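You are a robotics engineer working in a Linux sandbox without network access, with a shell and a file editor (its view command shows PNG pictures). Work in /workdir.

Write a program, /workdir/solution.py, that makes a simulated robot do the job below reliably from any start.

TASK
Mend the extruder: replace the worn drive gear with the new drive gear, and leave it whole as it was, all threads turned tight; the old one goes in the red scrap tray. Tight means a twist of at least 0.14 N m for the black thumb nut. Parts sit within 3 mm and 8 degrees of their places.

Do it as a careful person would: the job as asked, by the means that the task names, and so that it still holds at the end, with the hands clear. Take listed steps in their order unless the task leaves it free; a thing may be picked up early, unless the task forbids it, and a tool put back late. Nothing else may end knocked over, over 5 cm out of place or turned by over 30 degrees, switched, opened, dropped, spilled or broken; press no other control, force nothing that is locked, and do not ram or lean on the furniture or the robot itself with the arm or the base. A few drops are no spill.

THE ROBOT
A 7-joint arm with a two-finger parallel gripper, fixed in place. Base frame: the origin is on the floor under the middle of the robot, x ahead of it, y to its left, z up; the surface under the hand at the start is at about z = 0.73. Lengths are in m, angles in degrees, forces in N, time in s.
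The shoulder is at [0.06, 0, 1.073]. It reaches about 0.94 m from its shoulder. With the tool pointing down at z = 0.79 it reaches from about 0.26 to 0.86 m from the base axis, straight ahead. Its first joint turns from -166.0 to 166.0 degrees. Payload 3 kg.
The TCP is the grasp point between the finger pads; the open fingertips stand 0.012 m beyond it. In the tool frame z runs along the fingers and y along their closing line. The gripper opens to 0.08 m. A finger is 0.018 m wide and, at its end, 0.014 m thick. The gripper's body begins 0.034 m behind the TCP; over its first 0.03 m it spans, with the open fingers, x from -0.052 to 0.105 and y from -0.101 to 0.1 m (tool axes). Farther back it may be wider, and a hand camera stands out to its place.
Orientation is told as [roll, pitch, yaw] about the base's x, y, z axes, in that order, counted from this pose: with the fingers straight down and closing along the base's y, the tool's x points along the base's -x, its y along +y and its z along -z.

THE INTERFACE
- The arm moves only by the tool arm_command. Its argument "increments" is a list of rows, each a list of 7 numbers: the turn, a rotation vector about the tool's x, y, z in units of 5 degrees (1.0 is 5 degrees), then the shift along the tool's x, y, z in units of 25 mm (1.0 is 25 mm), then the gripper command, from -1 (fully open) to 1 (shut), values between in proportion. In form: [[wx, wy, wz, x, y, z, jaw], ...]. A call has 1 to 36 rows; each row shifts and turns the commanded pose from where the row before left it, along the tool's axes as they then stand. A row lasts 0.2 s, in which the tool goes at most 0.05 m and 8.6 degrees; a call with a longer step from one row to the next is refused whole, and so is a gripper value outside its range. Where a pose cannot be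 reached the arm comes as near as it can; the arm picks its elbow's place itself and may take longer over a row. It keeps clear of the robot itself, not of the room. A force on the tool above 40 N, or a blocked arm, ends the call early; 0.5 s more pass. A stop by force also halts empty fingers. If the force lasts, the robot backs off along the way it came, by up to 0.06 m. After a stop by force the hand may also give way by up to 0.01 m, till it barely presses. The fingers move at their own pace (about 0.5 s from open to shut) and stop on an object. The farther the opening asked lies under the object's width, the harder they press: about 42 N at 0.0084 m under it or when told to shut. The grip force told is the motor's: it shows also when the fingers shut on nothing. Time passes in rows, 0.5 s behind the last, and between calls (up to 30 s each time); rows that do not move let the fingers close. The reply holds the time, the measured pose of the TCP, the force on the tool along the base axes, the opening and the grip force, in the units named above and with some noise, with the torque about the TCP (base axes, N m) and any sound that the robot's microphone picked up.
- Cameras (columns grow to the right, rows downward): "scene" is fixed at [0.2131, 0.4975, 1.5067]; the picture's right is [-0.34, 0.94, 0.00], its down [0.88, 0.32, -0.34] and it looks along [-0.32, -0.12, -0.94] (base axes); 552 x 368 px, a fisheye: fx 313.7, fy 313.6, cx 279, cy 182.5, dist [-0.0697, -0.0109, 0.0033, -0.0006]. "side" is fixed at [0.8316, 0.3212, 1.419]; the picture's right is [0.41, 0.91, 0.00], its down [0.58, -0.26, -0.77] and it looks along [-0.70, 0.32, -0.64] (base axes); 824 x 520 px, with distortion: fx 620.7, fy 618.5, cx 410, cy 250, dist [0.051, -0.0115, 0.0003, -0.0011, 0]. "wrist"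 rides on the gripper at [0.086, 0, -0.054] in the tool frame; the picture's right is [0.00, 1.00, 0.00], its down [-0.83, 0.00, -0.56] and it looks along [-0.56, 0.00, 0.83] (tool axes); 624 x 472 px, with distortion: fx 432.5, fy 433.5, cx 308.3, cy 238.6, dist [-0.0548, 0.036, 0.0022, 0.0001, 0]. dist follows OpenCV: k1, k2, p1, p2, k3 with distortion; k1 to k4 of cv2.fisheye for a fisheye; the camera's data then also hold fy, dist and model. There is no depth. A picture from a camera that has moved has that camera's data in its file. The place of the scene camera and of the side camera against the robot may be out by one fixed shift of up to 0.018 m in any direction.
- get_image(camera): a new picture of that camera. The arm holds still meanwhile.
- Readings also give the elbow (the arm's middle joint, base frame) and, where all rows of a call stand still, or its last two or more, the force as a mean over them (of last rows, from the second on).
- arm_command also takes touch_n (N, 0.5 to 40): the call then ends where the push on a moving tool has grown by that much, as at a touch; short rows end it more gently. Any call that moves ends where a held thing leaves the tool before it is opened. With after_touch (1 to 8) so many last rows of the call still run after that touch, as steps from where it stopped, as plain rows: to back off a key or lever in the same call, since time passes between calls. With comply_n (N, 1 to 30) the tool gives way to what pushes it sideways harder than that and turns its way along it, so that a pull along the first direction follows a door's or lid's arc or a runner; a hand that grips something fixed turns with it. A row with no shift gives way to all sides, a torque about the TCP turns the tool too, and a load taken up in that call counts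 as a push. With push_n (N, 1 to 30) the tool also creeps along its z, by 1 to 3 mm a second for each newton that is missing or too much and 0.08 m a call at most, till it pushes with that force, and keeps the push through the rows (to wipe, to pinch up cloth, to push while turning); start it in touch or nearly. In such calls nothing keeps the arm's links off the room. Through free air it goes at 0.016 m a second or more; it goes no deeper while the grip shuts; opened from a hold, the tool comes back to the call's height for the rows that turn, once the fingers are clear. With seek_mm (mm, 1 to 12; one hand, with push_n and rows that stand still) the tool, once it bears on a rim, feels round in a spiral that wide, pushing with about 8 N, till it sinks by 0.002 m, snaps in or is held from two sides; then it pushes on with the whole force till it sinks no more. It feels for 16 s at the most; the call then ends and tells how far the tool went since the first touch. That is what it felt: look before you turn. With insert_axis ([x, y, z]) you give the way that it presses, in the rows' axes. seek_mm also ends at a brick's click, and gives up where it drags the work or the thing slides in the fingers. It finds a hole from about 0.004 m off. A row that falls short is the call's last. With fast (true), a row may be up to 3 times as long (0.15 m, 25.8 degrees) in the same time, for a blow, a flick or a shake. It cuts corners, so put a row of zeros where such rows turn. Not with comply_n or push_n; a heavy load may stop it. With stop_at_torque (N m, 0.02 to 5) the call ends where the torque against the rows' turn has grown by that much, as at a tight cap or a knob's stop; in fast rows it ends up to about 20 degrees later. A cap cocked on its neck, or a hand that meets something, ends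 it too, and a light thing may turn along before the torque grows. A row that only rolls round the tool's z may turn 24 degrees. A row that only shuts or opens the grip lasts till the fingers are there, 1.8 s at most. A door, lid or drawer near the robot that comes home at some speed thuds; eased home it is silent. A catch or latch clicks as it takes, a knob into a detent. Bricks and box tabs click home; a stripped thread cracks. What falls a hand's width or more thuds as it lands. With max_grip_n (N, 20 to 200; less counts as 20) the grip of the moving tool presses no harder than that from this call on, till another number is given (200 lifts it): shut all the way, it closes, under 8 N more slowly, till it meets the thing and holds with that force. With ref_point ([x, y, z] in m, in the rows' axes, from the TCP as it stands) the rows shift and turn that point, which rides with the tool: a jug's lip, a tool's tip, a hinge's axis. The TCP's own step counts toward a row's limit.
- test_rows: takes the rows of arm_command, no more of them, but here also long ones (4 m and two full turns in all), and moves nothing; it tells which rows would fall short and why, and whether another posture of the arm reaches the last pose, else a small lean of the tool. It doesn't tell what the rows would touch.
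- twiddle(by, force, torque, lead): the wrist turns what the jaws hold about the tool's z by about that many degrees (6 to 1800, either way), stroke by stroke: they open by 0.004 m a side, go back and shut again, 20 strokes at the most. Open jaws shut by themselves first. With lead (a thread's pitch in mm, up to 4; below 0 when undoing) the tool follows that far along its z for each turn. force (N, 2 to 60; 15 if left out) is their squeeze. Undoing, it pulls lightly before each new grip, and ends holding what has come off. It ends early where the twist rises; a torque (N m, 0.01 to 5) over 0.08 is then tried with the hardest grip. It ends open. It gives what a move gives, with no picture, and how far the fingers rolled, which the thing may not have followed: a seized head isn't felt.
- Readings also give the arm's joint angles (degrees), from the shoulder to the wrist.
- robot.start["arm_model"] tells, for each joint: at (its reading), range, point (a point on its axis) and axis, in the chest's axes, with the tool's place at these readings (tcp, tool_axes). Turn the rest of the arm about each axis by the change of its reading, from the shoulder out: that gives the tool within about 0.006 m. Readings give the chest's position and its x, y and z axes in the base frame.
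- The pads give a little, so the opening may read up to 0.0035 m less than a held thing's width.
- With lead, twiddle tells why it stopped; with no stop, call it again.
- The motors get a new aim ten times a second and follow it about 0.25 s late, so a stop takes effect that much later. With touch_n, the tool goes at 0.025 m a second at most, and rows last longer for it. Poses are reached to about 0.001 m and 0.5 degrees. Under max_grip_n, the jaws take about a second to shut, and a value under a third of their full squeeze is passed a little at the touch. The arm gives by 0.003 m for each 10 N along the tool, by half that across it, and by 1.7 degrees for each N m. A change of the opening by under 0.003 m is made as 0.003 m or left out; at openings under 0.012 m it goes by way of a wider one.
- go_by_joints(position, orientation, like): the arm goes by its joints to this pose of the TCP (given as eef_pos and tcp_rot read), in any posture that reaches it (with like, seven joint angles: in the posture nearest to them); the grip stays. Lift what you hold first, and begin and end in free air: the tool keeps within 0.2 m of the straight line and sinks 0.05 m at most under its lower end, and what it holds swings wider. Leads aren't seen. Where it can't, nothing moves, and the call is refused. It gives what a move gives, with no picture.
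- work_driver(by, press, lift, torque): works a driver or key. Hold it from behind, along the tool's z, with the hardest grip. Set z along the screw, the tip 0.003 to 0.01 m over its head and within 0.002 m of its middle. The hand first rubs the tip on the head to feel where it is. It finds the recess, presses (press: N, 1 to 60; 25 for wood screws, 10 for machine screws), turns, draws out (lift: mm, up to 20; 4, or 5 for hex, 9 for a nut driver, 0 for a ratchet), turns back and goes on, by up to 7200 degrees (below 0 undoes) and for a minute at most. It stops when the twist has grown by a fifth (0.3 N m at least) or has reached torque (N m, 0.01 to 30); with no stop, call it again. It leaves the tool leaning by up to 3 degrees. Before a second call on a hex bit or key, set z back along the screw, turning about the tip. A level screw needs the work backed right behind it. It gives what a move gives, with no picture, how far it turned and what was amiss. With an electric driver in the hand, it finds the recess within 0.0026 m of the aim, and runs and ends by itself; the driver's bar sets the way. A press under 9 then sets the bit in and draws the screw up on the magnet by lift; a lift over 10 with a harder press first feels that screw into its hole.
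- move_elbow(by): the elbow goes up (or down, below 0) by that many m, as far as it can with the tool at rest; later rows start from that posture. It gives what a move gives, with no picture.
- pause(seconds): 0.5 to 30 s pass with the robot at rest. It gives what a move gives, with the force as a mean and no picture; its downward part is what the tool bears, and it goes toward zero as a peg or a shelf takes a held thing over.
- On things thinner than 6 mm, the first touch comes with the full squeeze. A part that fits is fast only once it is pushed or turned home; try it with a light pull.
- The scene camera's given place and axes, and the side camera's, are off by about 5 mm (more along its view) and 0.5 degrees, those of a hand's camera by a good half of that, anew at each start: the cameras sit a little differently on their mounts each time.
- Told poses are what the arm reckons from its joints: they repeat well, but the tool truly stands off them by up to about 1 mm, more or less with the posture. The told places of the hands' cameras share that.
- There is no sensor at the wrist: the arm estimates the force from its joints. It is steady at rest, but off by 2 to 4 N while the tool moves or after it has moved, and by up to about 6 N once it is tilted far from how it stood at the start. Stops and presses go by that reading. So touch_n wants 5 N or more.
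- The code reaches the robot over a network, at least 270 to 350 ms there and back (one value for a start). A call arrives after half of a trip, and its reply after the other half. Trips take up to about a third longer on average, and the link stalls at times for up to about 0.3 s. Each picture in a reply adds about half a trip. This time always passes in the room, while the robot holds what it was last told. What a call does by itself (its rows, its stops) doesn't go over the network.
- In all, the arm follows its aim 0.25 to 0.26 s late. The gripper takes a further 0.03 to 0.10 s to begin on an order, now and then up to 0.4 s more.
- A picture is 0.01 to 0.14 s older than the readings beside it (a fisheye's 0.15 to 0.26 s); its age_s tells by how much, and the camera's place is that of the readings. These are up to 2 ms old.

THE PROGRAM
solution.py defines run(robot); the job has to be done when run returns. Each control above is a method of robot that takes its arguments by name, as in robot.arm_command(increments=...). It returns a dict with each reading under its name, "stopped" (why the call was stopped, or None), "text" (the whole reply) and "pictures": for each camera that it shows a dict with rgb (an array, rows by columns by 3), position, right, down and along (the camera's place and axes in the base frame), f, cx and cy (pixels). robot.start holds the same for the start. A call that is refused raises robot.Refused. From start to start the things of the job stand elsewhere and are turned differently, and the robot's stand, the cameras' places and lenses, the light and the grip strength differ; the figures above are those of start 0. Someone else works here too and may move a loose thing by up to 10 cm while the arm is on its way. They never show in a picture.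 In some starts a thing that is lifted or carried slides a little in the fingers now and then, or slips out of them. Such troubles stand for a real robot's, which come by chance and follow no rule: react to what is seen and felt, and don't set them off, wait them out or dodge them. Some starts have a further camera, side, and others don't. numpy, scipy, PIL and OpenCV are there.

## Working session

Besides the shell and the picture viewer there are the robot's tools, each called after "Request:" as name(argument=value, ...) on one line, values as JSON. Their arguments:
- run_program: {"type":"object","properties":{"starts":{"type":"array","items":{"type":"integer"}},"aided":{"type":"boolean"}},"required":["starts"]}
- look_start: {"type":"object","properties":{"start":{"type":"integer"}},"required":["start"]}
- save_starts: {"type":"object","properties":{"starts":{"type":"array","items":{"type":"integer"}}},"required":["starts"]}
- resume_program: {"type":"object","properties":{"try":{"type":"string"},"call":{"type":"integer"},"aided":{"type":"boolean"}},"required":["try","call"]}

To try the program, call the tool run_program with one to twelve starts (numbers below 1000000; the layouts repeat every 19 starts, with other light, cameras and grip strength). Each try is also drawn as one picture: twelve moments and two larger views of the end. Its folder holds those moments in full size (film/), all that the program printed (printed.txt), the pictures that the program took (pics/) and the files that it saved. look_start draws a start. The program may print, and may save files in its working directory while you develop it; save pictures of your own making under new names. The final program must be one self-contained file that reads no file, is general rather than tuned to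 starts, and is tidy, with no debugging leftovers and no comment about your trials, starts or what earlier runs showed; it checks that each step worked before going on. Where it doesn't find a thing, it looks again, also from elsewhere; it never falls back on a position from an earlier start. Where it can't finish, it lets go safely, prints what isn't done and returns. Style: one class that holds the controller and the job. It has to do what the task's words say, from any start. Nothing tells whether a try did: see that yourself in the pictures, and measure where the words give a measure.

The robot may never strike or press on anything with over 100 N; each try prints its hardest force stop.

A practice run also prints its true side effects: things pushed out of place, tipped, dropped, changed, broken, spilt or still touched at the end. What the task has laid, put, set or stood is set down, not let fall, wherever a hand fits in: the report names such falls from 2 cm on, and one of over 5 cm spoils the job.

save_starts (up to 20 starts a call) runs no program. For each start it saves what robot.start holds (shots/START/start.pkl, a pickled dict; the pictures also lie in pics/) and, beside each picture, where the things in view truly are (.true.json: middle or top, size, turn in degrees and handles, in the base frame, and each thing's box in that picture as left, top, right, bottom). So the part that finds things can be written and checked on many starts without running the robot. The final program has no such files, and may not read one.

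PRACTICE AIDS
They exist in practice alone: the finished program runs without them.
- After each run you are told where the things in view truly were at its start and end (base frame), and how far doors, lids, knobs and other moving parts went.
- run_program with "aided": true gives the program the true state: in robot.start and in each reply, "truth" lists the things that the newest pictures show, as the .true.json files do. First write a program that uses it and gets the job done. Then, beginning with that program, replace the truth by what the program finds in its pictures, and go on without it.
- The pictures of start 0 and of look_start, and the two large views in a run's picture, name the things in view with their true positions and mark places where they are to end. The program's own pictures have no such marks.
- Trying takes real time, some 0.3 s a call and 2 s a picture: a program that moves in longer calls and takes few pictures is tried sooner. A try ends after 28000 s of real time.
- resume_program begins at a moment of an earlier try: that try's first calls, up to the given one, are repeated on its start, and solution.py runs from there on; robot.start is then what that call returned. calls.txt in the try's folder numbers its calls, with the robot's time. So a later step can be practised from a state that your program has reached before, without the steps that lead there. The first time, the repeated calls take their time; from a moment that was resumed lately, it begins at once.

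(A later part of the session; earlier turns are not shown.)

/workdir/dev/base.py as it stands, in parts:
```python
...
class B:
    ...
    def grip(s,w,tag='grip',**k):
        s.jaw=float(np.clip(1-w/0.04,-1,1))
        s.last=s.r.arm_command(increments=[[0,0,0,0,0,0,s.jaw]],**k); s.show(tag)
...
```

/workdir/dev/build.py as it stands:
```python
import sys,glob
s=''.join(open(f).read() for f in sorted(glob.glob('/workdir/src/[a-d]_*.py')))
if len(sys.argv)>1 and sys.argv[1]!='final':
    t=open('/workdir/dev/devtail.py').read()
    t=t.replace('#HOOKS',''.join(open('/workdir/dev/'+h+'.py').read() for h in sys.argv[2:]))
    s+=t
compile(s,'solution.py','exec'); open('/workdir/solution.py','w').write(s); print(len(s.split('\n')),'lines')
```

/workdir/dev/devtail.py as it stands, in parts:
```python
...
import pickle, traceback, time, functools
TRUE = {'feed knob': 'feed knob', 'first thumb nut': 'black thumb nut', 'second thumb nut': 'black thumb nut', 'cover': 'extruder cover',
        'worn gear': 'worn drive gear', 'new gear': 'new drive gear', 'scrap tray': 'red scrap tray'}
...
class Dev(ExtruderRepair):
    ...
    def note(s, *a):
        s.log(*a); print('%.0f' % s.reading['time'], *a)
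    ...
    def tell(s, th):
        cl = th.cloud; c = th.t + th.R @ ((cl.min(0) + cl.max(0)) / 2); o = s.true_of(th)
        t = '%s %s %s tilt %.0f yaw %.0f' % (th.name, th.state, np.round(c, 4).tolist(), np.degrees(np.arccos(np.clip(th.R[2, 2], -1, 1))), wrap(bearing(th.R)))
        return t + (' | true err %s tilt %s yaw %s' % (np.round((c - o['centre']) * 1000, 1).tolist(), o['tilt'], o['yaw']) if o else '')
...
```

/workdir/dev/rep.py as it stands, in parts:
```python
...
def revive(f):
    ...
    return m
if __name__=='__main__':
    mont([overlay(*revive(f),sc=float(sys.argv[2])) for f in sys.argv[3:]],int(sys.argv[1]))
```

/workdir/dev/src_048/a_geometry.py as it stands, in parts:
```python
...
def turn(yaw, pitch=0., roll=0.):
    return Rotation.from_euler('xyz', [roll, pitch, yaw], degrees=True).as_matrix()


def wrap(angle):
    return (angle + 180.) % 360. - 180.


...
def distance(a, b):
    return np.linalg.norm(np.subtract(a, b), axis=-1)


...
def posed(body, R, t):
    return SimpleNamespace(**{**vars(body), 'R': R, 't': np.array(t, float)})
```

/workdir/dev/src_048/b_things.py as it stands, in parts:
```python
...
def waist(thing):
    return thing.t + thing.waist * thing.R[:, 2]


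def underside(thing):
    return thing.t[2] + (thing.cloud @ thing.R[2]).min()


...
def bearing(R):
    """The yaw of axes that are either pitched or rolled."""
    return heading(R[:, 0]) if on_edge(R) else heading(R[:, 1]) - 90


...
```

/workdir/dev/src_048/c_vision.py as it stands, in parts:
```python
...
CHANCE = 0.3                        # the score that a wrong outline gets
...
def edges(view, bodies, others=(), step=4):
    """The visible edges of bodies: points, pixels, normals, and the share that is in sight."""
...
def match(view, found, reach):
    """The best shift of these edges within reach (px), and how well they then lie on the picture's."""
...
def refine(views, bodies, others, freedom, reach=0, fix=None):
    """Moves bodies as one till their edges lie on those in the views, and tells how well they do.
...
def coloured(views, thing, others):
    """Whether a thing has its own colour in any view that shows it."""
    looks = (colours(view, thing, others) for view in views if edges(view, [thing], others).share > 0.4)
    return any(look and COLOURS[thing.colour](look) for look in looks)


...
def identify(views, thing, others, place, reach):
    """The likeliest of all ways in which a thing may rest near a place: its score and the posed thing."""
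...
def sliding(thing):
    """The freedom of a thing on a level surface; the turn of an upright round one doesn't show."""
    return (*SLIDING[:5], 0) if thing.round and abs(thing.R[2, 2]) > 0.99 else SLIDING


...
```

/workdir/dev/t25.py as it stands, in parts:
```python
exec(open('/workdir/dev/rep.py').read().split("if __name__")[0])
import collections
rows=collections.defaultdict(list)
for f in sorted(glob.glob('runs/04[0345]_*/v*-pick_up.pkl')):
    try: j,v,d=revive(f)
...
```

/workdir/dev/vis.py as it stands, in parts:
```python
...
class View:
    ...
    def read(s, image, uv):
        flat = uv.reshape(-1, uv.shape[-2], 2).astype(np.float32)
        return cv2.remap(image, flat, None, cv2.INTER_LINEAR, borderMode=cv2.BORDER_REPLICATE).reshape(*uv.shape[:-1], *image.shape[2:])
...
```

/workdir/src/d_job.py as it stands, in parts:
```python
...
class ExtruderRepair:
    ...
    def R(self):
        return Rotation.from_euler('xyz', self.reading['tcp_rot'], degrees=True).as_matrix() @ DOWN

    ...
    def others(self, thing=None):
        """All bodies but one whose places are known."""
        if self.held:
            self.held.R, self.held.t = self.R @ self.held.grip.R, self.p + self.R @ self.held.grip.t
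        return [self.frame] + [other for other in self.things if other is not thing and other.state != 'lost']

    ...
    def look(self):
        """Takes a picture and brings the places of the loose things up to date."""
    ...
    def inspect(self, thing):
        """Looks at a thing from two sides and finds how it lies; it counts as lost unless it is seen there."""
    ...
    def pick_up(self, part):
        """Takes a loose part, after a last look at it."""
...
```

```bash
cd /workdir && export OMP_NUM_THREADS=1 && cat > dev/t26.py <<'EOF'
exec(open('/workdir/dev/rep.py').read().split("if __name__")[0])
E=[]; moved=[]
for f in sorted(glob.glob('runs/04[0345]_*/v*-pick_up.pkl')):
    try: j,v,d=revive(f)
    except Exception as e: continue
    tcp=d['p']+0.05*d['R'][:,2]; th=j.cover
    if th.state!='loose' or distance(waist(th),tcp)>0.012: continue
    o=j.others(th); sh=edges(v,[th],o).share
    tr=[t for t in d['truth'] or [] if t['name']=='extruder cover']
    found=posed(th,th.R,th.t); sc=refine([v],[found],o,sliding(th),8)
    if not tr: continue
    c=lambda b: b.t+b.R@((th.cloud.min(0)+th.cloud.max(0))/2)
    e0,e1=[((c(b)-tr[0]['centre'])@d['R'])[:2]*1000 for b in (th,found)]
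    if sc<0.7 or sh<0.7: print(f,round(sh,2),round(float(sc),2),e0.round(1),e1.round(1),tr[0]['tilt']); continue
    E.append([*e0,*e1,wrap(bearing(found.R)-bearing(th.R))])
    if len(E)%6==0:
        for dx,dy in ((0.01,0),(0.02,0),(-0.02,0),(0.039,0),(-0.039,0),(0,0.01),(0,0.024)):
            g=posed(th,th.R,th.t+d['R']@[dx,dy,0]); g0=g.t.copy(); s0=edges(v,[g],o).share
            s=refine([v],[g],o,sliding(th),8); moved.append((dx,dy,s0,s,1000*distance(g.t,g0),coloured([v],g,o)))
E=np.array(E); print(len(E),'mean',E.mean(0).round(2),'sd',E.std(0).round(2),'max',abs(E).max(0).round(2))
M=np.array(moved,float)
for k in sorted({tuple(m[:2]) for m in M}):
    m=M[(M[:,0]==k[0])&(M[:,1]==k[1])]; print(k[0],k[1],'share',m[:,2].round(2),'score',m[:,3].round(2),'col',m[:,5].astype(int))
EOF
python dev/t26.py; grep -n "def locate" -A12 src/d_job.py; grep -n "def search" -A34 src/d_job.py; grep -n "def plan_grip" -A30 src/d_job.py
```

```text
runs/044_start131/v047_install-pick_up.pkl 0.77 0.05 [-79.8  -7.8] [-81.5  -9.1] 0
runs/045_start137/v074_install-pick_up.pkl 0.69 0.6 [0.2 1.6] [0.2 0.2] 10
48 mean [ 0.16 -0.01  0.29 -0.01 -0.06] sd [0.39 0.41 0.37 0.37 0.07] max [0.89 1.07 0.94 1.12 0.22]
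-0.039 0.0 share [0.48 0.5  0.5  0.48 0.48 0.48 0.48 0.48] score [0.53 0.56 0.55 0.51 0.21 0.23 0.24 0.55] col [1 1 1 1 1 1 1 1]
-0.02 0.0 share [0.65 0.67 0.67 0.64 0.62 0.62 0.62 0.65] score [0.49 0.52 0.52 0.49 0.24 0.24 0.24 0.5 ] col [1 1 1 1 1 1 1 1]
0.0 0.01 share [0.77 0.79 0.79 0.76 0.72 0.72 0.73 0.77] score [0.12 0.15 0.19 0.11 0.17 0.18 0.19 0.16] col [1 1 1 1 1 1 1 1]
0.0 0.024 share [0.78 0.81 0.8  0.78 0.72 0.72 0.72 0.78] score [0.21 0.22 0.24 0.21 0.26 0.26 0.26 0.26] col [0 0 0 0 1 0 1 1]
0.01 0.0 share [0.85 0.9  0.89 0.84 0.77 0.77 0.77 0.85] score [0.5  0.51 0.52 0.5  0.53 0.52 0.53 0.51] col [1 1 1 1 1 1 1 1]
0.02 0.0 share [1.   1.   1.   0.95 0.84 0.84 0.85 1.  ] score [0.46 0.42 0.43 0.46 0.39 0.38 0.37 0.45] col [1 1 1 1 1 1 1 1]
0.039 0.0 share [0.76 0.76 0.78 0.78 0.83 0.83 0.83 0.78] score [0.56 0.57 0.59 0.57 0.34 0.33 0.36 0.56] col [1 1 1 1 1 1 1 1]
498:    def locate(self, thing):
499-        if thing.state == 'lost':
500-            self.search(thing)
501-
502-    # ------------------------------------------------------------ finding the extruder
503-
504-    def spot_extruder(self, view):
505-        """Tries the extruder's shape on every yellow patch of the knob's size."""
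506-        best = SURE, None, None
507-        for pixel, _, area in blobs(ndimage.binary_opening(hues(view.soft)['yellow'], iterations=2), 40):
508-            knob = unproject(view, pixel, BENCH + STUD_TOP)
509-            if not 0.011 < np.sqrt(area) * distance(knob, view.eye) / view.focus[0] < 0.04:
510-                continue
480:    def search(self, thing):
481-        """Looks for a lost thing where it last was, on its stud, round about and on the extruder."""
482-        last = waist(thing)
483-        stops = [(np.r_[last[:2], self.frame.t[2] + 0.18], azimuth(last))] * bool(thing.t.any()) + self.tour()
484-        looks = [partial(self.glance, point, yaw) for point, yaw in stops]
485-        if thing is not self.tray and thing.t.any():
486-            near = distance(last[:2], self.frame.t[:2]) < 0.07
487-            looks[6:6] = [partial(self.discover_on_extruder, yaw) for yaw in (90, 160, 20)]
488-            if not any(other.state == 'on' and (other.seat == thing.seat).all() for other in self.things):
489-                looks.insert(0 if near else 4, self.check_stud)
490-        for look in looks:
491-            look(thing)
492-            if thing.state == 'loose':
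493-                self.inspect(thing)
494-            if thing.state != 'lost':
495-                return
496-        raise RuntimeError(f'the {thing.name} is nowhere to be seen')
497-
498-    def locate(self, thing):
499-        if thing.state == 'lost':
500-            self.search(thing)
501-
502-    # ------------------------------------------------------------ finding the extruder
503-
504-    def spot_extruder(self, view):
505-        """Tries the extruder's shape on every yellow patch of the knob's size."""
506-        best = SURE, None, None
507-        for pixel, _, area in blobs(ndimage.binary_opening(hues(view.soft)['yellow'], iterations=2), 40):
508-            knob = unproject(view, pixel, BENCH + STUD_TOP)
509-            if not 0.011 < np.sqrt(area) * distance(knob, view.eye) / view.focus[0] < 0.04:
510-                continue
511-            self.frame.t, scores = knob - UP * STUD_TOP, {}
512-            for yaw in range(0, 360, 6):
513-                self.frame.R = turn(yaw)
514-                found = edges(view, self.assemble(), step=6)
632:    def plan_grip(self, part):
633-        """A pose and an opening for taking a loose part: squarely if there is room, so as to leave it upright."""
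634-        upright = part.round and abs(part.R[2, 2]) > 0.99
635-        liked = bearing(part.R) + part.across * upright
636-
637-        def cost(grip):
638-            then, rest = setting_pitch(part, wrap(tilt(part, grip.yaw) - grip.pitch))
639-            righting = 0 if part is self.worn else abs(rest) + 0.3 * abs(then)
640-            return righting + 0.4 * abs(grip.pitch) + 0.02 * abs(wrap(grip.yaw - liked))
641-
642-        def grips(step, asides):
643-            places = [grip_pose(part, liked + yaw, pitch, aside) for aside in asides for yaw in range(0, 360, step)
644-                      for pitch in PITCHES if abs(pitch) <= 20 or not aside]
645-            return sorted((place for place in places if reachable(backed_off(place))),
646-                          key=cost if step == square else lambda grip: abs(grip.pitch))
647-
648-        square, anywhere = 10 if upright else 180, np.array([0, 1, -1]) * (0.005 if part.round else 0.03)
649-        tries = [(square, (0.,), 0.0135, 0.005), (square, anywhere, 0.0065, 0.001)]
650-        tries += [(15, anywhere, 0.005, 0.001)] * (part.round and not upright)
651-        points, best = self.round_about(part), (-0.003, None, None)
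652-        for step, asides, gap, enough in tries:
653-            grip = self.roomiest(grips(step, asides), points, enough, lambda place: hand_boxes(place.span + gap))
654-            if grip and grip.room >= enough:
655-                return grip, grip.span + gap
656-            if grip and grip.room > best[0]:
657-                best = grip.room, grip, grip.span + gap
658-        return best[1:]
659-
660-    def ways_out(self, part):
661-        """Shifts of a part, first those that are short and free and leave room to grip it."""
662-        points, cloud = self.round_about(part), surface(part)
```

```bash
cd /workdir && sed -n 388,422p src/d_job.py; sed -n 447,479p src/d_job.py; grep -n "^def " src/c_vision.py; grep -n "^def refine" -A22 src/c_vision.py; sed -n 20,40p src/b_things.py
```

```text
        return ndimage.binary_opening(ndimage.binary_fill_holes(marked), iterations=2)

    def discover(self, view, thing):
        """Looks for a lost thing all over the bench in a view; far from the work it has to match better."""
        others = self.others(thing)
        marks = hues(view.soft)['red'] & ~silhouette(view, others, 3) if thing is self.tray else self.strange(view)
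        best = thing.sure, None
        for pixel, size, area in blobs(marks, 60):
            place = self.floor(unproject(view, pixel, self.frame.t[2] + 0.01))
            whole = np.ptp(thing.cloud, axis=0)[:2].prod() * (view.focus[0] / distance(place, view.eye)) ** 2
            if area > 0.3 * whole:
                score, found = identify([view], thing, others, place, int(min(size + 8, 90)))
                score -= max(0, distance(place, self.frame.t) - 0.29)
                if score > best[0] and self.on_bench(surface(found)).any():
                    best = score, found
        if best[1] is not None:
            found = rested(thing, best[1].R, self.floor(waist(best[1])))
            thing.R, thing.t, thing.state = found.R, found.t, 'loose'

    def discover_on_extruder(self, yaw, part):
        """Looks for a lost part lying on top of the extruder."""
        self.view_from(self.at(0, 0, 0.14), self.yaw(yaw))
        view, others = self.picture(), self.others(part)
        beds = [body for body in others if body is self.frame or body is self.cover and body.state == 'on']
        best = part.sure + 0.08, None
        for x in np.arange(-0.039, 0.04, 0.013):
            for y in (-0.014, 0, 0.018):
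                place = self.support(self.at(x, y, 0), beds)
                reach = int(0.008 * view.focus[0] / distance(place, view.eye))
                score, found = identify([view], part, others, place, reach)
                if score > best[0] and abs(self.support(waist(found), beds)[2] - place[2]) < 0.012:
                    best = score, found
        if best[1] is not None:
            part.R, part.t, part.state = best[1].R, best[1].t, 'loose'

    def inspect(self, thing):
        """Looks at a thing from two sides and finds how it lies; it counts as lost unless it is seen there."""
        views, swings = [], sorted(range(-180, 180, 20), key=abs)
        offsets = 0.08 * UP, 0.13 * UP, 0.18 * UP, turn(azimuth(thing.t)) @ [-0.05, 0, 0.2]
        for _ in range(2):
            under = np.r_[waist(thing)[:2], self.frame.t[2]]
            places = [pose(under + offset, self.yaw(90 + swing)) for offset in offsets for swing in swings]
            sights = [self.sight(thing, place) for place in places]
            self.go_to_any(place for place, sight in zip(places, sights) if sight >= 0.85 * max(sights))
            views.append(self.look())
            swings = [swing for swing in swings if 55 < abs(wrap(self.yaw(90 + swing) - self.here.yaw)) < 125]
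        others = self.others(thing)
        views.sort(key=lambda view: -round(edges(view, [thing], others).share, 1))
        score, found = identify(views, thing, others, np.r_[waist(thing)[:2], underside(thing)], 40)
        thing.state = 'loose' if score > thing.sure - 0.02 else 'lost'
        if thing.state == 'loose':
            thing.R, thing.t = found.R, found.t

    def tour(self):
        """Points and yaws from which to see all round the extruder, the nearest first."""
        return [(self.at(x, y, z), self.yaw(yaw)) for x, y, z, yaw in (
            (0, -0.04, 0.21, 90), (0, 0, 0.19, 0), (0, 0, 0.19, 180), (0, -0.17, 0.25, 90), (0, 0, 0.15, 245),
            (0.18, -0.06, 0.24, 90), (-0.18, -0.06, 0.24, 90), (0.15, -0.22, 0.25, 90), (-0.15, -0.22, 0.25, 90),
            (0.12, 0.03, 0.2, 30), (-0.12, 0.03, 0.2, 150), (0.3, -0.1, 0.25, 90), (-0.3, -0.1, 0.25, 90),
            (0.3, 0, 0.28, 90), (-0.3, 0, 0.28, 90), (0.45, -0.15, 0.28, 90), (-0.45, -0.15, 0.28, 90))]

    def glance(self, point, yaw, thing):
        self.view_from(point, yaw)
        view = self.look()
        self.chart(view)
        if thing.state == 'lost':
            self.discover(view, thing)

10:def make_view(picture, fix):
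28:def remount(view, fix):
34:def strength(tensor, nx, ny):
40:def clarity(contrast):
45:def project(view, points):
50:def unproject(view, pixels, z):
55:def framed(view, pixels):
59:def unhidden(view, points, bodies, margin=0.0005):
66:def edges(view, bodies, others=(), step=4):
83:def match(view, found, reach):
94:def nearest_edges(view, pixels, normals, reach):
108:def refine(views, bodies, others, freedom, reach=0, fix=None):
153:def hues(rgb):
161:def busy(view, contrast=0.022):
165:def bare(view):
171:def silhouette(view, bodies, grow=0):
181:def colours(view, thing, others):
195:def coloured(views, thing, others):
201:def fit(views, thing, others, freedom, reach):
206:def identify(views, thing, others, place, reach):
231:def sliding(thing):
236:def blobs(mask, least):
108:def refine(views, bodies, others, freedom, reach=0, fix=None):
109-    """Moves bodies as one till their edges lie on those in the views, and tells how well they do.
110-
111-    freedom holds the spread of the shift and of the turn (m, rad; base axes), reach the first
112-    error in px. Given a fix, the camera's seat on its mount is fitted too, in place.
113-    """
114-    spread = np.r_[freedom, (0.004, 0.004, 0.004, 0.006, 0.006, 0.006) if fix is not None else np.zeros(6)]
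115-    gone = np.zeros(12)
116-    if fix is not None:
117-        gone[6:] = fix / spread[6:]
118-    score = 0.
119-    for band in (3, 3, 2, 2):
120-        pivot, rows, offsets, weights = bodies[0].t, [], [], []
121-        for view in views:
122-            found = edges(view, bodies, others)
123-            if len(found.points) < 8:
124-                continue
125-            shift = match(view, found, reach)[0] if reach else np.zeros(2)
126-            offset, weight = nearest_edges(view, found.pixels + shift, found.normals, band)
127-            q = (found.points - view.eye) @ view.R
128-            slope = found.normals * view.focus / q[:, 2:]
129-            slope = np.c_[slope, -(slope * q[:, :2]).sum(1) / q[:, 2]]
130-            pull = slope @ view.R.T
# tilts: those at which it can rest; across: the hand's yaw against the extruder's when it is put on;
# sure: the least score of a sighting.
KINDS = {
    'knob': dict(shape=KNOB, width=0.023, least=0.012, waist=0.008, tilts=(0, 90, 180),
                 round=True, across=180, sure=0.41),
    'nut': dict(shape=NUT, width=0.019, least=0.0105, waist=0.0105, tilts=(0, 40, 90, 180),
                round=True, across=90, sure=0.45),
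    'cover': dict(shape=COVER, width=0.0255, least=0.021, waist=0.0045, tilts=(0, 16, -16),
                  round=False, across=180, sure=0.45),
    'gear': dict(shape=GEAR, width=0.013, least=0.009, waist=0.0135, tilts=(0, 90, 180),
                 round=True, across=90, sure=0.45),
    'tray': dict(shape=TRAY, waist=0.012, tilts=(0,), round=False, sure=0.4),
}
COLOURS = {
    'yellow': lambda c: c.yellow > 0.25 and c.yellow_beside < 0.25,
    'black': lambda c: c.dark < 0.4 and c.yellow < 0.15,
    'white': lambda c: c.grey > 0.7 and c.bright > 1.1,
    'brass': lambda c: c.yellow > 0.12 and c.bright > 0.85,
    'dull': lambda c: c.dark < 0.7 and c.green < 0.25 and (c.yellow < 0.4 or c.bright < 1.1),
    'red': lambda c: c.red > 0.5,
}
```

```bash
cd /workdir && export OMP_NUM_THREADS=1 && grep -n "fallen" src/*.py; sed -n 130,152p src/c_vision.py; sed -n 195,235p src/c_vision.py; cat > dev/t27.py <<'EOF'
exec(open('/workdir/dev/rep.py').read().split("if __name__")[0])
R=[]
for f in sorted(glob.glob('runs/0[234]*_*/v*-pick_up.pkl')):
    try: j,v,d=revive(f); th=j.cover; tcp=d['p']+0.05*d['R'][:,2]; o=j.others(th)
    except Exception as e: continue
    if th.state!='loose' or distance(waist(th),tcp)>0.012 or th.R[2,2]<0.999: continue
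    row=[]
    for dx in (0,0.005,0.01,0.02,0.039,-0.005,-0.01,-0.02,-0.039):
        g=posed(th,th.R,th.t+d['R']@[dx,0,0]); row.append(match(v,edges(v,[g],o),3)[1])
    R.append(row)
    if row[0]<0.66: print(f,np.round(row,2))
R=np.array(R); R=R[R[:,0]>0.3]; print(len(R)); print(np.percentile(R,[0,5,50,95,100],axis=0).round(2))
EOF
python dev/t27.py
```

```text
src/b_things.py:45:    thing = SimpleNamespace(name=name, kind=kind, colour=colour, state=state, fallen=False, R=np.eye(3), t=np.zeros(3),
src/d_job.py:584:            self.held, part.state, part.fallen = None, 'lost', True
src/d_job.py:611:        self.held, part.state, part.fallen = None, state, False
src/d_job.py:973:        """Lays a part in the tray; one that has fallen in is set down afresh if the hand gets at it."""
src/d_job.py:978:                if not (part.fallen and attempt < 5 and self.plan_grip(part)[0]):
            pull = slope @ view.R.T
            rows.append(np.c_[pull, np.cross(found.points - pivot, pull), -slope, -np.cross(q, slope)] * spread)
            offsets.append(offset + found.normals @ shift)
            weights.append(weight)
        if not rows:
            return 0.
        rows, offsets, weights = np.vstack(rows), np.hstack(offsets), np.hstack(weights)
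        step = np.zeros(12)
        for width in (1000 if reach else 4, 3, 2, 1.5, 1.2):
            trust = 0.1 * weights / (1 + ((offsets - rows @ step) / width) ** 2) ** 2
            step = np.linalg.solve(rows.T @ (rows * trust[:, None]) + np.eye(12), rows.T @ (offsets * trust) - gone)
        score = np.mean(weights * np.exp(-0.5 * ((offsets - rows @ step) / 1.2) ** 2))
        gone, step, reach = gone + step, step * spread, reach // 5
        swing = Rotation.from_rotvec(step[3:6]).as_matrix()
        for body in bodies:
            body.R, body.t = swing @ body.R, pivot + step[:3] + swing @ (body.t - pivot)
        if fix is not None:
            fix += step[6:]
            for view in views:
                remount(view, fix)
    return score


def coloured(views, thing, others):
    """Whether a thing has its own colour in any view that shows it."""
    looks = (colours(view, thing, others) for view in views if edges(view, [thing], others).share > 0.4)
    return any(look and COLOURS[thing.colour](look) for look in looks)


def fit(views, thing, others, freedom, reach):
    """Fits a thing to views and tells how well it matches in outline, if it does so in colour."""
    return refine(views, [thing], others, freedom, reach) * coloured(views, thing, others)


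def identify(views, thing, others, place, reach):
    """The likeliest of all ways in which a thing may rest near a place: its score and the posed thing."""
    guesses = []
    for R in resting_turns(thing):
        guess = rested(thing, R, place)
        found = edges(views[0], [guess], others)
        if found.share > 0.4:
            shift, score = match(views[0], found, reach)
            middle = waist(guess)
            guess.t += unproject(views[0], project(views[0], middle) + shift, middle[2]) - middle
            guesses.append((score, guess))
    best, tried = (0., 0., thing), []
    for _, guess in sorted(guesses, key=lambda pair: -pair[0]):
        alike = [R for R in tried if abs(R[2, 2] - guess.R[2, 2]) < 0.01]
        if len(alike) < 4 and not any(thing.round and R[:, 2] @ guess.R[:, 2] > 0.9 for R in alike):
            tried.append(guess.R)
            score = fit(views, guess, others, sliding(guess), 3 if len(views) == 1 else 8)
            seen = [edges(view, [guess], others) for view in views]
            as_before = guess.R[:, 2] @ thing.R[:, 2] > 0.9
            evidence = (score - CHANCE) * sum(len(found.points) for found in seen) * (1 + 0.08 * as_before)
            if evidence > best[0] and not overlaps(guess, others):
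                best = evidence, score - 0.15 * (1 - max(found.share for found in seen)), guess
    return best[1:]


def sliding(thing):
    """The freedom of a thing on a level surface; the turn of an upright round one doesn't show."""
    return (*SLIDING[:5], 0) if thing.round and abs(thing.R[2, 2]) > 0.99 else SLIDING


runs/044_start131/v047_install-pick_up.pkl [0.06 0.07 0.06 0.05 0.05 0.1  0.07 0.08 0.1 ]
83
[[0.76 0.54 0.49 0.39 0.36 0.54 0.5  0.43 0.33]
 [0.84 0.55 0.5  0.4  0.37 0.55 0.51 0.43 0.34]
 [0.88 0.57 0.51 0.42 0.58 0.58 0.56 0.51 0.57]
 [0.91 0.61 0.53 0.45 0.61 0.61 0.58 0.53 0.61]
 [0.92 0.73 0.55 0.47 0.63 0.63 0.59 0.55 0.62]]
```

```bash
cd /workdir && export OMP_NUM_THREADS=1 && cp -r src dev/src_057 && python - <<'EOF'
p='src/c_vision.py'; s=open(p).read()
s=s.replace('''def sliding(thing):
''','''def lengthwise(views, thing, others):
    """The shift along its length at which a long thing matches best; a fit misses it, as the sides match anywhere."""
    def evidence(shift):
        seen = [(view, edges(view, [posed(thing, thing.R, thing.t + shift)], others)) for view in views]
        return sum((match(view, found, 4)[1] - CHANCE) * len(found.points) for view, found in seen)

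    return max(np.outer(np.linspace(-0.08, 0.08, 81), thing.R[:, 0]), key=evidence)


def sliding(thing):
''')
open(p,'w').write(s)
p='src/d_job.py'; s=open(p).read()
old='''        score, found = identify(views, thing, others, np.r_[waist(thing)[:2], underside(thing)], 40)
'''
new='''        score, found = identify(views, thing, others, np.r_[waist(thing)[:2], underside(thing)], 40)
        if thing is self.cover:
            middle = waist(found) + lengthwise(views, found, others)
            if distance(middle, waist(found)) > 0.003:
                again = identify(views, thing, others, np.r_[middle[:2], underside(thing)], 40)
                score, found = again if again[0] > score else (score, found)
'''
assert old in s; s=s.replace(old,new)
old='''        self.look()
        if part.state != 'loose':
            self.shunned.append(grip)
'''
new='''        view = self.look()
        if part is self.cover and not part.fallen and distance(lengthwise([view], before, self.others(part)), 0) > 0.003:
            return False
        if part.state != 'loose':
            self.shunned.append(grip)
'''
assert old in s; s=s.replace(old,new)
open(p,'w').write(s)
EOF
grep -n "CHANCE =" src/*.py; cat > dev/t28.py <<'EOF'
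exec(open('/workdir/dev/rep.py').read().split("if __name__")[0])
n=0; bad=0; t0=time.time(); calls=0
for f in sorted(glob.glob('runs/0[34]*_*/v*-pick_up.pkl')):
    try: j,v,d=revive(f); th=j.cover; tcp=d['p']+0.05*d['R'][:,2]; o=j.others(th)
    except Exception as e: continue
    if th.state!='loose' or distance(waist(th),tcp)>0.04: continue
    by=distance(lengthwise([v],th,o),0); n+=1; calls+=1
    if by>0.001: print(f,round(by,3),getattr(th,'fallen',None))
    if n%8==0:
        row=[]
        for dx,dy,a in ((0.006,0,0),(0.02,0,0),(0.039,0,0),(-0.01,0,0),(-0.039,0,0),(-0.06,0,0),(0,0.01,0),(0,0.025,0),(0,0.06,0),(0.02,0.02,0),(0,0,15)):
            g=posed(th,turn(a)@th.R,th.t+th.R@[dx,dy,0]); row.append(int(round(1000*lengthwise([v],g,o)@g.R[:,0]))); calls+=1
        print(row)
print(n,(time.time()-t0)/calls)
EOF
python dev/t28.py
```

```text
src/c_vision.py:6:CHANCE = 0.3                        # the score that a wrong outline gets
[-6, -20, -38, 10, 40, 60, 80, -2, 80, 68, 38]
[-6, -20, -38, 10, 40, 60, 80, 36, 80, 66, 40]
[-6, -20, -38, 10, 40, 60, 80, 2, 80, 70, 38]
runs/041_start118/v002_install-pick_up.pkl 0.002 True
[-6, -20, -38, 10, 40, 60, -80, 8, -80, -80, -40]
[-6, -20, -38, 10, 40, 60, -80, 4, -80, -80, -80]
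runs/044_start131/v047_install-pick_up.pkl 0.08 False
[-6, -20, -38, 10, 40, 60, 80, -4, 80, 66, 80]
[-6, -20, -38, 10, 40, 60, -80, 0, -80, -80, -40]
[-6, -20, -38, 10, 40, 60, -80, 4, -80, -80, -80]
[-6, -20, -40, 10, 38, 60, -80, -80, -80, -80, -80]
77 0.31615040519020776
```

```bash
cd /workdir && export OMP_NUM_THREADS=1 && python - <<'EOF'
p='src/d_job.py'; s=open(p).read()
old='''        if part is self.cover and not part.fallen and distance(lengthwise([view], before, self.others(part)), 0) > 0.003:
            return False
'''
new='''        if part is self.cover and not part.fallen:
            # It reaches too far out of this picture to be tracked.
            if distance(lengthwise([view], before, self.others(part)), 0) > 0.003:
                return False
'''
assert old in s; s=s.replace(old,new)
open(p,'w').write(s)
EOF
cat > dev/t29.py <<'EOF'
exec(open('/workdir/dev/rep.py').read().split("if __name__")[0])
fs=sorted(glob.glob('runs/04*_*/v*-inspect.pkl')); n=0; k=0
num=lambda f:int(os.path.basename(f)[1:4])
while k+1<len(fs):
    a,b=fs[k],fs[k+1]
    if os.path.dirname(a)!=os.path.dirname(b) or num(b)!=num(a)+1: k+=1; continue
    k+=2
    j,v,d=revive(a); th=j.cover
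    if th.state!='loose' or distance(waist(th)[:2],d['p'][:2])>0.004: continue
    v2=revive(b)[1]; n+=1; row=[]
    tr=[t for t in d['truth'] or [] if t['name']=='extruder cover']
    if not tr: continue
    R0,t0=th.R.copy(),th.t.copy()
    for dx in (0,0.02,-0.039,0.05) if n%6==0 or getattr(th,'fallen',0) else (0,):
        th.R,th.t,th.state=R0,t0+R0[:,0]*dx,'loose'; pics=[v,v2]
        j.picture=lambda: pics.pop(0); j.go_to_any=lambda places: None; j.sight=lambda *a: 1.; j.reading['joint angles']=[0]*7
        j.inspect(th)
        c=th.t+th.R@((th.cloud.min(0)+th.cloud.max(0))/2)
        row.append(round(1000*float(distance(c[:2],tr[0]['centre'][:2])),1) if th.state=='loose' else None)
    if len(row)>1 or row[0] is None or row[0]>1.5: print(a[5:24],getattr(th,'fallen',None),tr[0]['tilt'],row)
print(n)
EOF
python dev/t29.py
```

```text
Still running in the background as job /tmp/bash_jobs.1000/7cbea01f5f8c (pid 6868).
```

```bash
cat /tmp/bash_jobs.1000/7cbea01f5f8c/stdout; tail -5 /tmp/bash_jobs.1000/7cbea01f5f8c/stderr
```

```text
040_start111/v021_r True 0 [0.8, 0.8, 0.8, 0.8]
040_start111/v034_i True 0 [0.9, 0.9, 0.9, 0.9]
040_start112/v023_r True 0 [None, None, None, None]
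040_start112/v026_r True 0 [0.9, 1.2, 0.9, 0.9]
040_start112/v035_i True 0 [1.1, 1.1, 1.1, 1.1]
040_start112/v040_i False 0 [0.9, 0.9, 0.9, 0.9]
040_start115/v022_i False 0 [0.8, 0.8, 0.8, 0.8]
040_start115/v026_i True 0 [0.6, 0.6, 0.6, 0.6]
040_start115/v028_i True 0 [0.6, 0.6, 0.6, 0.6]
040_start115/v032_i True 180 [0.3, 0.3, 0.3, 0.3]
040_start115/v034_i True 180 [0.3, 0.3, 0.3, 0.3]
040_start116/v028_i True 0 [0.3, 0.3, 0.3, 0.3]
040_start116/v030_i True 0 [0.4, 0.4, 0.4, 0.4]
043_start123/v014_r True 0 [1.5, 1.5, 1.5, 1.5]
043_start123/v023_i True 0 [1.3, 1.3, 1.3, 1.3]
043_start127/v023_i False 0 [0.9, 0.9, 0.9, 0.9]
044_start131/v045_i False 0 [2.0]
044_start131/v054_i True 0 [1.0, 1.0, 1.0, 1.0]
044_start131/v056_i True 0 [1.2, 1.2, 1.2, 1.2]
044_start134/v039_i True 180 [0.2, 0.2, 0.2, 0.2]
044_start134/v046_i True 180 [0.3, 0.3, 0.3, 0.3]
044_start134/v048_i True 180 [0.2, 0.2, 0.2, 0.2]
044_start134/v053_i True 180 [0.2, 0.2, 0.2, 0.2]
044_start134/v055_i True 180 [0.3, 0.3, 0.3, 0.3]
044_start134/v057_i True 180 [0.6, 0.6, 0.6, 0.6]
044_start134/v062_i False 180 [0.4, 0.4, 0.4, 0.4]
044_start135/v017_r True 0 [0.5, 0.5, 0.5, 0.5]
044_start135/v026_i True 0 [0.3, 0.3, 0.3, 0.3]
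044_start137/v015_r True 0 [0.3, 0.3, 0.3, 0.3]
044_start137/v035_i True 0 [0.5, 0.5, 0.5, 0.5]
044_start137/v059_i True 0 [0.4, 0.4, 0.4, 0.4]
044_start137/v061_i True 0 [0.6, 0.6, 0.6, 0.6]
044_start137/v065_i True 0 [0.4, 0.4, 0.4, 0.4]
044_start137/v067_i True 0 [0.4, 0.4, 0.4, 0.4]
044_start137/v082_i False 0 [0.5, 0.5, 0.5, 0.5]
044_start137/v096_i True 0 [0.3, 0.3, 0.3, 0.3]
044_start137/v098_i True 0 [0.4, 0.4, 0.4, 0.4]
044_start137/v108_i False 0 [0.2, 0.2, 0.2, 0.2]
045_start135/v017_r True 0 [0.3, 0.3, 0.3, 0.3]
045_start135/v026_i True 0 [0.1, 0.1, 0.1, 0.1]
045_start137/v015_r True 10 [None, None, None, None]
045_start137/v018_r True 10 [None, None, None, None]
045_start137/v021_r True 10 [0.7, 0.7, None, 0.7]
045_start137/v041_i True 10 [None, 0.7, None, None]
045_start137/v044_i True 10 [None, 0.6, None, None]
045_start137/v047_i True 10 [None, 0.7, None, None]
045_start137/v050_i True 10 [None, None, None, None]
045_start137/v055_i True 10 [None, None, None, None]
045_start137/v062_i True 10 [1.5, 1.5, None, 1.5]
045_start137/v064_i True 10 [None, None, None, None]
045_start137/v067_i True 10 [None, None, None, None]
045_start137/v070_i True 10 [1.2, 1.2, None, 1.2]
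045_start137/v072_i True 10 [1.6, 1.6, None, 1.6]
045_start137/v077_i False 0 [0.5, 0.5, 0.5, 0.5]
045_start139/v015_r True 0 [0.8, 0.8, 0.8, 0.8]
045_start142/v019_r True 0 [0.3, 0.3, 0.3, 0.3]
045_start142/v033_i True 0 [0.2, 0.2, 0.2, 0.2]
045_start143/v024_i False 0 [0.6, 0.6, 0.6, 0.6]
108
```

```bash
cd /workdir && python dev/build.py dev h_nat
```

```text
1600 lines
```

Request:
run_program(starts=[2025,131], aided=true)

```text
start 2025: the program ran to its end; ended at 847 s after 437 calls; force stops 0; side effects: none; picture: runs/058_start2025/film.png
truly, at the start (base frame, m): new drive gear middle [0.476, -0.282, 0.739], turned 52.0 degrees; extruder cover middle [0.582, -0.298, 0.801], turned -93.0 degrees; black thumb nut middle [0.584, -0.259, 0.813], turned -93.0 degrees; black thumb nut middle [0.58, -0.337, 0.813], turned -93.0 degrees; feed knob middle [0.582, -0.298, 0.817], turned -93.0 degrees; worn drive gear middle [0.582, -0.298, 0.786], turned -93.0 degrees; red scrap tray top [0.579, -0.416, 0.734], turned 29.0 degrees; blue fuse middle [0.553, 0.067, 0.749], turned -93.0 degrees; grey relay middle [0.602, 0.091, 0.753], turned -93.0 degrees; red fuse middle [0.555, 0.119, 0.749], turned -93.0 degrees; fuse holder middle [0.606, 0.091, 0.738], turned -93.0 degrees; green terminal plug middle [0.656, 0.088, 0.748], turned -93.0 degrees; fan bridge middle [0.71, 0.276, 0.751], turned -93.0 degrees
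truly, at the end (base frame, m): new drive gear middle [0.582, -0.299, 0.786], turned 53.0 degrees; extruder cover middle [0.582, -0.299, 0.801], turned -92.0 degrees; black thumb nut middle [0.584, -0.259, 0.813], turned -124.0 degrees; black thumb nut middle [0.58, -0.337, 0.813], turned 141.0 degrees; feed knob middle [0.582, -0.298, 0.817], turned -93.0 degrees; worn drive gear middle [0.579, -0.416, 0.743], turned -138.0 degrees; red scrap tray top [0.58, -0.417, 0.734], turned 29.0 degrees; red scrap tray middle [0.58, -0.417, 0.742], turned 29.0 degrees; extruder leaflet middle [0.8, -0.304, 0.863], turned -86.0 degrees; blue fuse middle [0.553, 0.067, 0.749], turned -93.0 degrees
The extruder is mended and the worn gear is in the scrap tray.
time 847 calls 437 pictures 42 cpu 15

start 131: the program ran to its end; ended at 969 s after 498 calls; force stops 0; side effects: none; picture: runs/058_start131/film.png
truly, at the start (base frame, m): new drive gear middle [0.237, 0.756, 0.739], turned 105.0 degrees; extruder cover middle [0.323, 0.694, 0.801], turned -4.0 degrees; black thumb nut middle [0.284, 0.697, 0.813], turned -4.0 degrees; black thumb nut middle [0.362, 0.692, 0.813], turned -4.0 degrees; feed knob middle [0.323, 0.694, 0.817], turned -4.0 degrees; worn drive gear middle [0.323, 0.694, 0.786], turned -4.0 degrees; red scrap tray top [0.372, 0.601, 0.734], turned -51.0 degrees; blue fuse middle [-0.043, 0.67, 0.749], turned -4.0 degrees; red fuse middle [-0.095, 0.673, 0.749], turned -4.0 degrees; grey relay middle [-0.066, 0.72, 0.753], turned -4.0 degrees; fuse holder middle [-0.066, 0.724, 0.738], turned -4.0 degrees; green terminal plug middle [-0.063, 0.773, 0.748], turned -4.0 degrees
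truly, at the end (base frame, m): new drive gear middle [0.323, 0.694, 0.786], turned 95.0 degrees; extruder cover middle [0.324, 0.695, 0.801], turned -4.0 degrees; black thumb nut middle [0.284, 0.697, 0.813], turned 130.0 degrees; black thumb nut middle [0.362, 0.692, 0.813], turned -119.0 degrees; feed knob middle [0.323, 0.694, 0.817], turned -3.0 degrees; worn drive gear middle [0.372, 0.601, 0.743], turned -18.0 degrees; red scrap tray top [0.372, 0.602, 0.734], turned -51.0 degrees; red scrap tray middle [0.372, 0.602, 0.742], turned -51.0 degrees; extruder leaflet middle [0.41, 0.923, 0.863], turned -3.0 degrees; blue fuse middle [-0.043, 0.67, 0.749], turned -4.0 degrees
195 first  slipped [-39, -64, 110] -> loose [-65, -23, 9] tilt 90 (true 90 err 3)
The extruder is mended and the worn gear is in the scrap tray.
time 969 calls 498 pictures 53 cpu 18
```

```bash
cd /workdir && cat > dev/h_slide.py <<'EOF'
_plan=Dev.plan_grip
def plan_grip(s,part):
    s.shifts=getattr(s,'shifts',[(0.02,0),(-0.039,0),(0.07,0.01),(0.01,0.03)])
    if part is s.cover and s.shifts and 'install' in s.stack:
        d=s.shifts.pop(0); s.note('inspected',s.tell(part).split('|')[-1],'now fake',d); part.t=part.t+part.R@[*d,0]; part.fallen=False
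    return _plan(s,part)
Dev.plan_grip=plan_grip
_grasp=Dev.grasp
def grasp(s,part,grip):
    if part is s.cover and 'install' in s.stack: s.note('grasp',s.tell(part).split('|')[-1],'pitch',grip.pitch)
    return _grasp(s,part,grip)
Dev.grasp=grasp
EOF
python dev/build.py dev h_nat h_slide
```

```text
1612 lines
```

Request:
run_program(starts=[144,145], aided=true)

```text
start 144: the program ran to its end; ended at 937 s after 490 calls; force stops 0; side effects: none; picture: runs/059_start144/film.png
truly, at the start (base frame, m): new drive gear middle [0.476, -0.282, 0.739], turned 52.0 degrees; extruder cover middle [0.582, -0.298, 0.801], turned -93.0 degrees; black thumb nut middle [0.584, -0.259, 0.813], turned -93.0 degrees; black thumb nut middle [0.58, -0.337, 0.813], turned -93.0 degrees; feed knob middle [0.582, -0.298, 0.817], turned -93.0 degrees; worn drive gear middle [0.582, -0.298, 0.786], turned -93.0 degrees; red scrap tray top [0.579, -0.416, 0.734], turned 29.0 degrees
truly, at the end (base frame, m): new drive gear middle [0.582, -0.298, 0.786], turned 53.0 degrees; extruder cover middle [0.582, -0.298, 0.801], turned -93.0 degrees; black thumb nut middle [0.584, -0.259, 0.813], turned -126.0 degrees; black thumb nut middle [0.58, -0.337, 0.813], turned 141.0 degrees; feed knob middle [0.582, -0.298, 0.817], turned -93.0 degrees; worn drive gear middle [0.58, -0.416, 0.743], turned -138.0 degrees; red scrap tray top [0.58, -0.417, 0.734], turned 29.0 degrees; red scrap tray middle [0.58, -0.417, 0.742], turned 29.0 degrees; extruder leaflet middle [0.8, -0.304, 0.863], turned -86.0 degrees
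The extruder is mended and the worn gear is in the scrap tray.
time 937 calls 490 pictures 55 cpu 32

start 145: the program ran to its end; ended at 1057 s after 540 calls; force stops 0; side effects: none; picture: runs/059_start145/film.png
truly, at the start (base frame, m): new drive gear middle [0.14, 0.634, 0.739], turned 70.0 degrees; extruder cover middle [0.228, 0.615, 0.801], turned -8.0 degrees; black thumb nut middle [0.189, 0.621, 0.813], turned -8.0 degrees; black thumb nut middle [0.266, 0.61, 0.813], turned -8.0 degrees; feed knob middle [0.228, 0.615, 0.817], turned -8.0 degrees; worn drive gear middle [0.228, 0.615, 0.786], turned -8.0 degrees; red scrap tray top [0.279, 0.529, 0.734], turned -174.0 degrees; blue fuse middle [-0.139, 0.619, 0.749], turned -8.0 degrees; red fuse middle [-0.191, 0.626, 0.749], turned -8.0 degrees; grey relay middle [-0.158, 0.67, 0.753], turned -8.0 degrees; fuse holder middle [-0.158, 0.674, 0.738], turned -8.0 degrees; green terminal plug middle [-0.151, 0.724, 0.748], turned -8.0 degrees
truly, at the end (base frame, m): new drive gear middle [0.228, 0.615, 0.786], turned 160.0 degrees; extruder cover middle [0.228, 0.616, 0.801], turned -8.0 degrees; black thumb nut middle [0.189, 0.621, 0.813], turned -97.0 degrees; black thumb nut middle [0.266, 0.61, 0.813], turned -120.0 degrees; feed knob middle [0.228, 0.615, 0.817], turned -53.0 degrees; worn drive gear middle [0.28, 0.53, 0.743], turned -8.0 degrees; red scrap tray top [0.279, 0.53, 0.734], turned -174.0 degrees; red scrap tray middle [0.279, 0.53, 0.742], turned -174.0 degrees; extruder leaflet middle [0.243, 0.79, 0.863], turned -4.0 degrees; blue fuse middle [-0.139, 0.619, 0.749], turned -8.0 degrees
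68 feed k slipped [-60, -80, 107] -> loose [-61, -88, 8] tilt 0 (true 0 err 3)
430 new ge slipped [-172, -48, 112] -> loose [-185, -137, 6] tilt 90 (true 90 err 2)
The extruder is mended and the worn gear is in the scrap tray.
time 1057 calls 540 pictures 70 cpu 37
```

```bash
cd /workdir && grep -h "inspected\| grasp  true" runs/059_start14*/log.txt | cut -c1-150; grep -n "knob" src/b_things.py src/d_job.py | grep -i "keep\|KNOB =" ; grep -n "^KNOB" src/b_things.py
```

```text
 426.8 #226    inspected  true err [-0.7, 0.2, 0.2] tilt 0 yaw 178.0 now fake (0.02, 0)
 440.3 #235    inspected  true err [-0.6, 0.3, 0.2] tilt 0 yaw 178.0 now fake (-0.039, 0)
 454.0 #244    inspected  true err [-0.1, 0.3, 0.2] tilt 0 yaw 178.0 now fake (0.07, 0.01)
 468.8 #253    inspected  true err [-1.3, 0.2, 0.2] tilt 0 yaw 178.0 now fake (0.01, 0.03)
 491.4 #266    grasp  true err [-0.8, 0.1, 0.2] tilt 0 yaw 178.0 pitch 0
 528.6 #286    inspected  true err [0.2, -0.6, -0.2] tilt 0 yaw -98.0 now fake (0.02, 0)
 552.4 #295    inspected  true err [0.3, -0.9, -0.2] tilt 0 yaw -98.0 now fake (-0.039, 0)
 576.3 #304    inspected  true err [0.1, -0.3, -0.2] tilt 0 yaw -98.0 now fake (0.07, 0.01)
 600.8 #313    inspected  true err [0.8, -1.4, -0.2] tilt 0 yaw -98.0 now fake (0.01, 0.03)
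 638.6 #326    grasp  true err [0.5, -0.7, -0.2] tilt 0 yaw -98.0 pitch 0
src/d_job.py:113:        self.knob = make_thing('feed knob', 'knob', 'yellow', 'on', (0, 78))
src/d_job.py:513:            knob = unproject(view, pixel, BENCH + STUD_TOP)
src/d_job.py:921:        keep = part is self.cover or part is self.knob and abs(wrap(as_it_was - part.across)) < 45
14:KNOB = [disc(11.7, 0, 10), disc(10.6, 10, 16.3), disc(2.8, 0, 0)]
```

```bash
cd /workdir && python dev/build.py final && cp solution.py dev/final_060.py && cp -r src dev/src_060 && awk 'length>120' solution.py | wc -l; diff dev/final_057.py solution.py; grep -n -i "truth\|open(\|pickle\|debug\|trial" solution.py; python -m pyflakes solution.py 2>&1 | head -3
```

```text
1513 lines
0
451a452,460
> def lengthwise(views, thing, others):
>     """The shift along its length at which a long thing matches best; a fit misses it, as the sides match anywhere."""
>     def evidence(shift):
>         seen = [(view, edges(view, [posed(thing, thing.R, thing.t + shift)], others)) for view in views]
>         return sum((match(view, found, 4)[1] - CHANCE) * len(found.points) for view, found in seen)
> 
>     return max(np.outer(np.linspace(-0.08, 0.08, 81), thing.R[:, 0]), key=evidence)
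> 
> 
921a931,935
>         if thing is self.cover:
>             middle = waist(found) + lengthwise(views, found, others)
>             if distance(middle, waist(found)) > 0.003:
>                 again = identify(views, thing, others, np.r_[middle[:2], underside(thing)], 40)
>                 score, found = again if again[0] > score else (score, found)
1189c1203,1207
<         self.look()
---
>         view = self.look()
>         if part is self.cover and not part.fallen:
>             # It reaches too far out of this picture to be tracked.
>             if distance(lengthwise([view], before, self.others(part)), 0) > 0.003:
>                 return False
python3.13: No module named pyflakes
```

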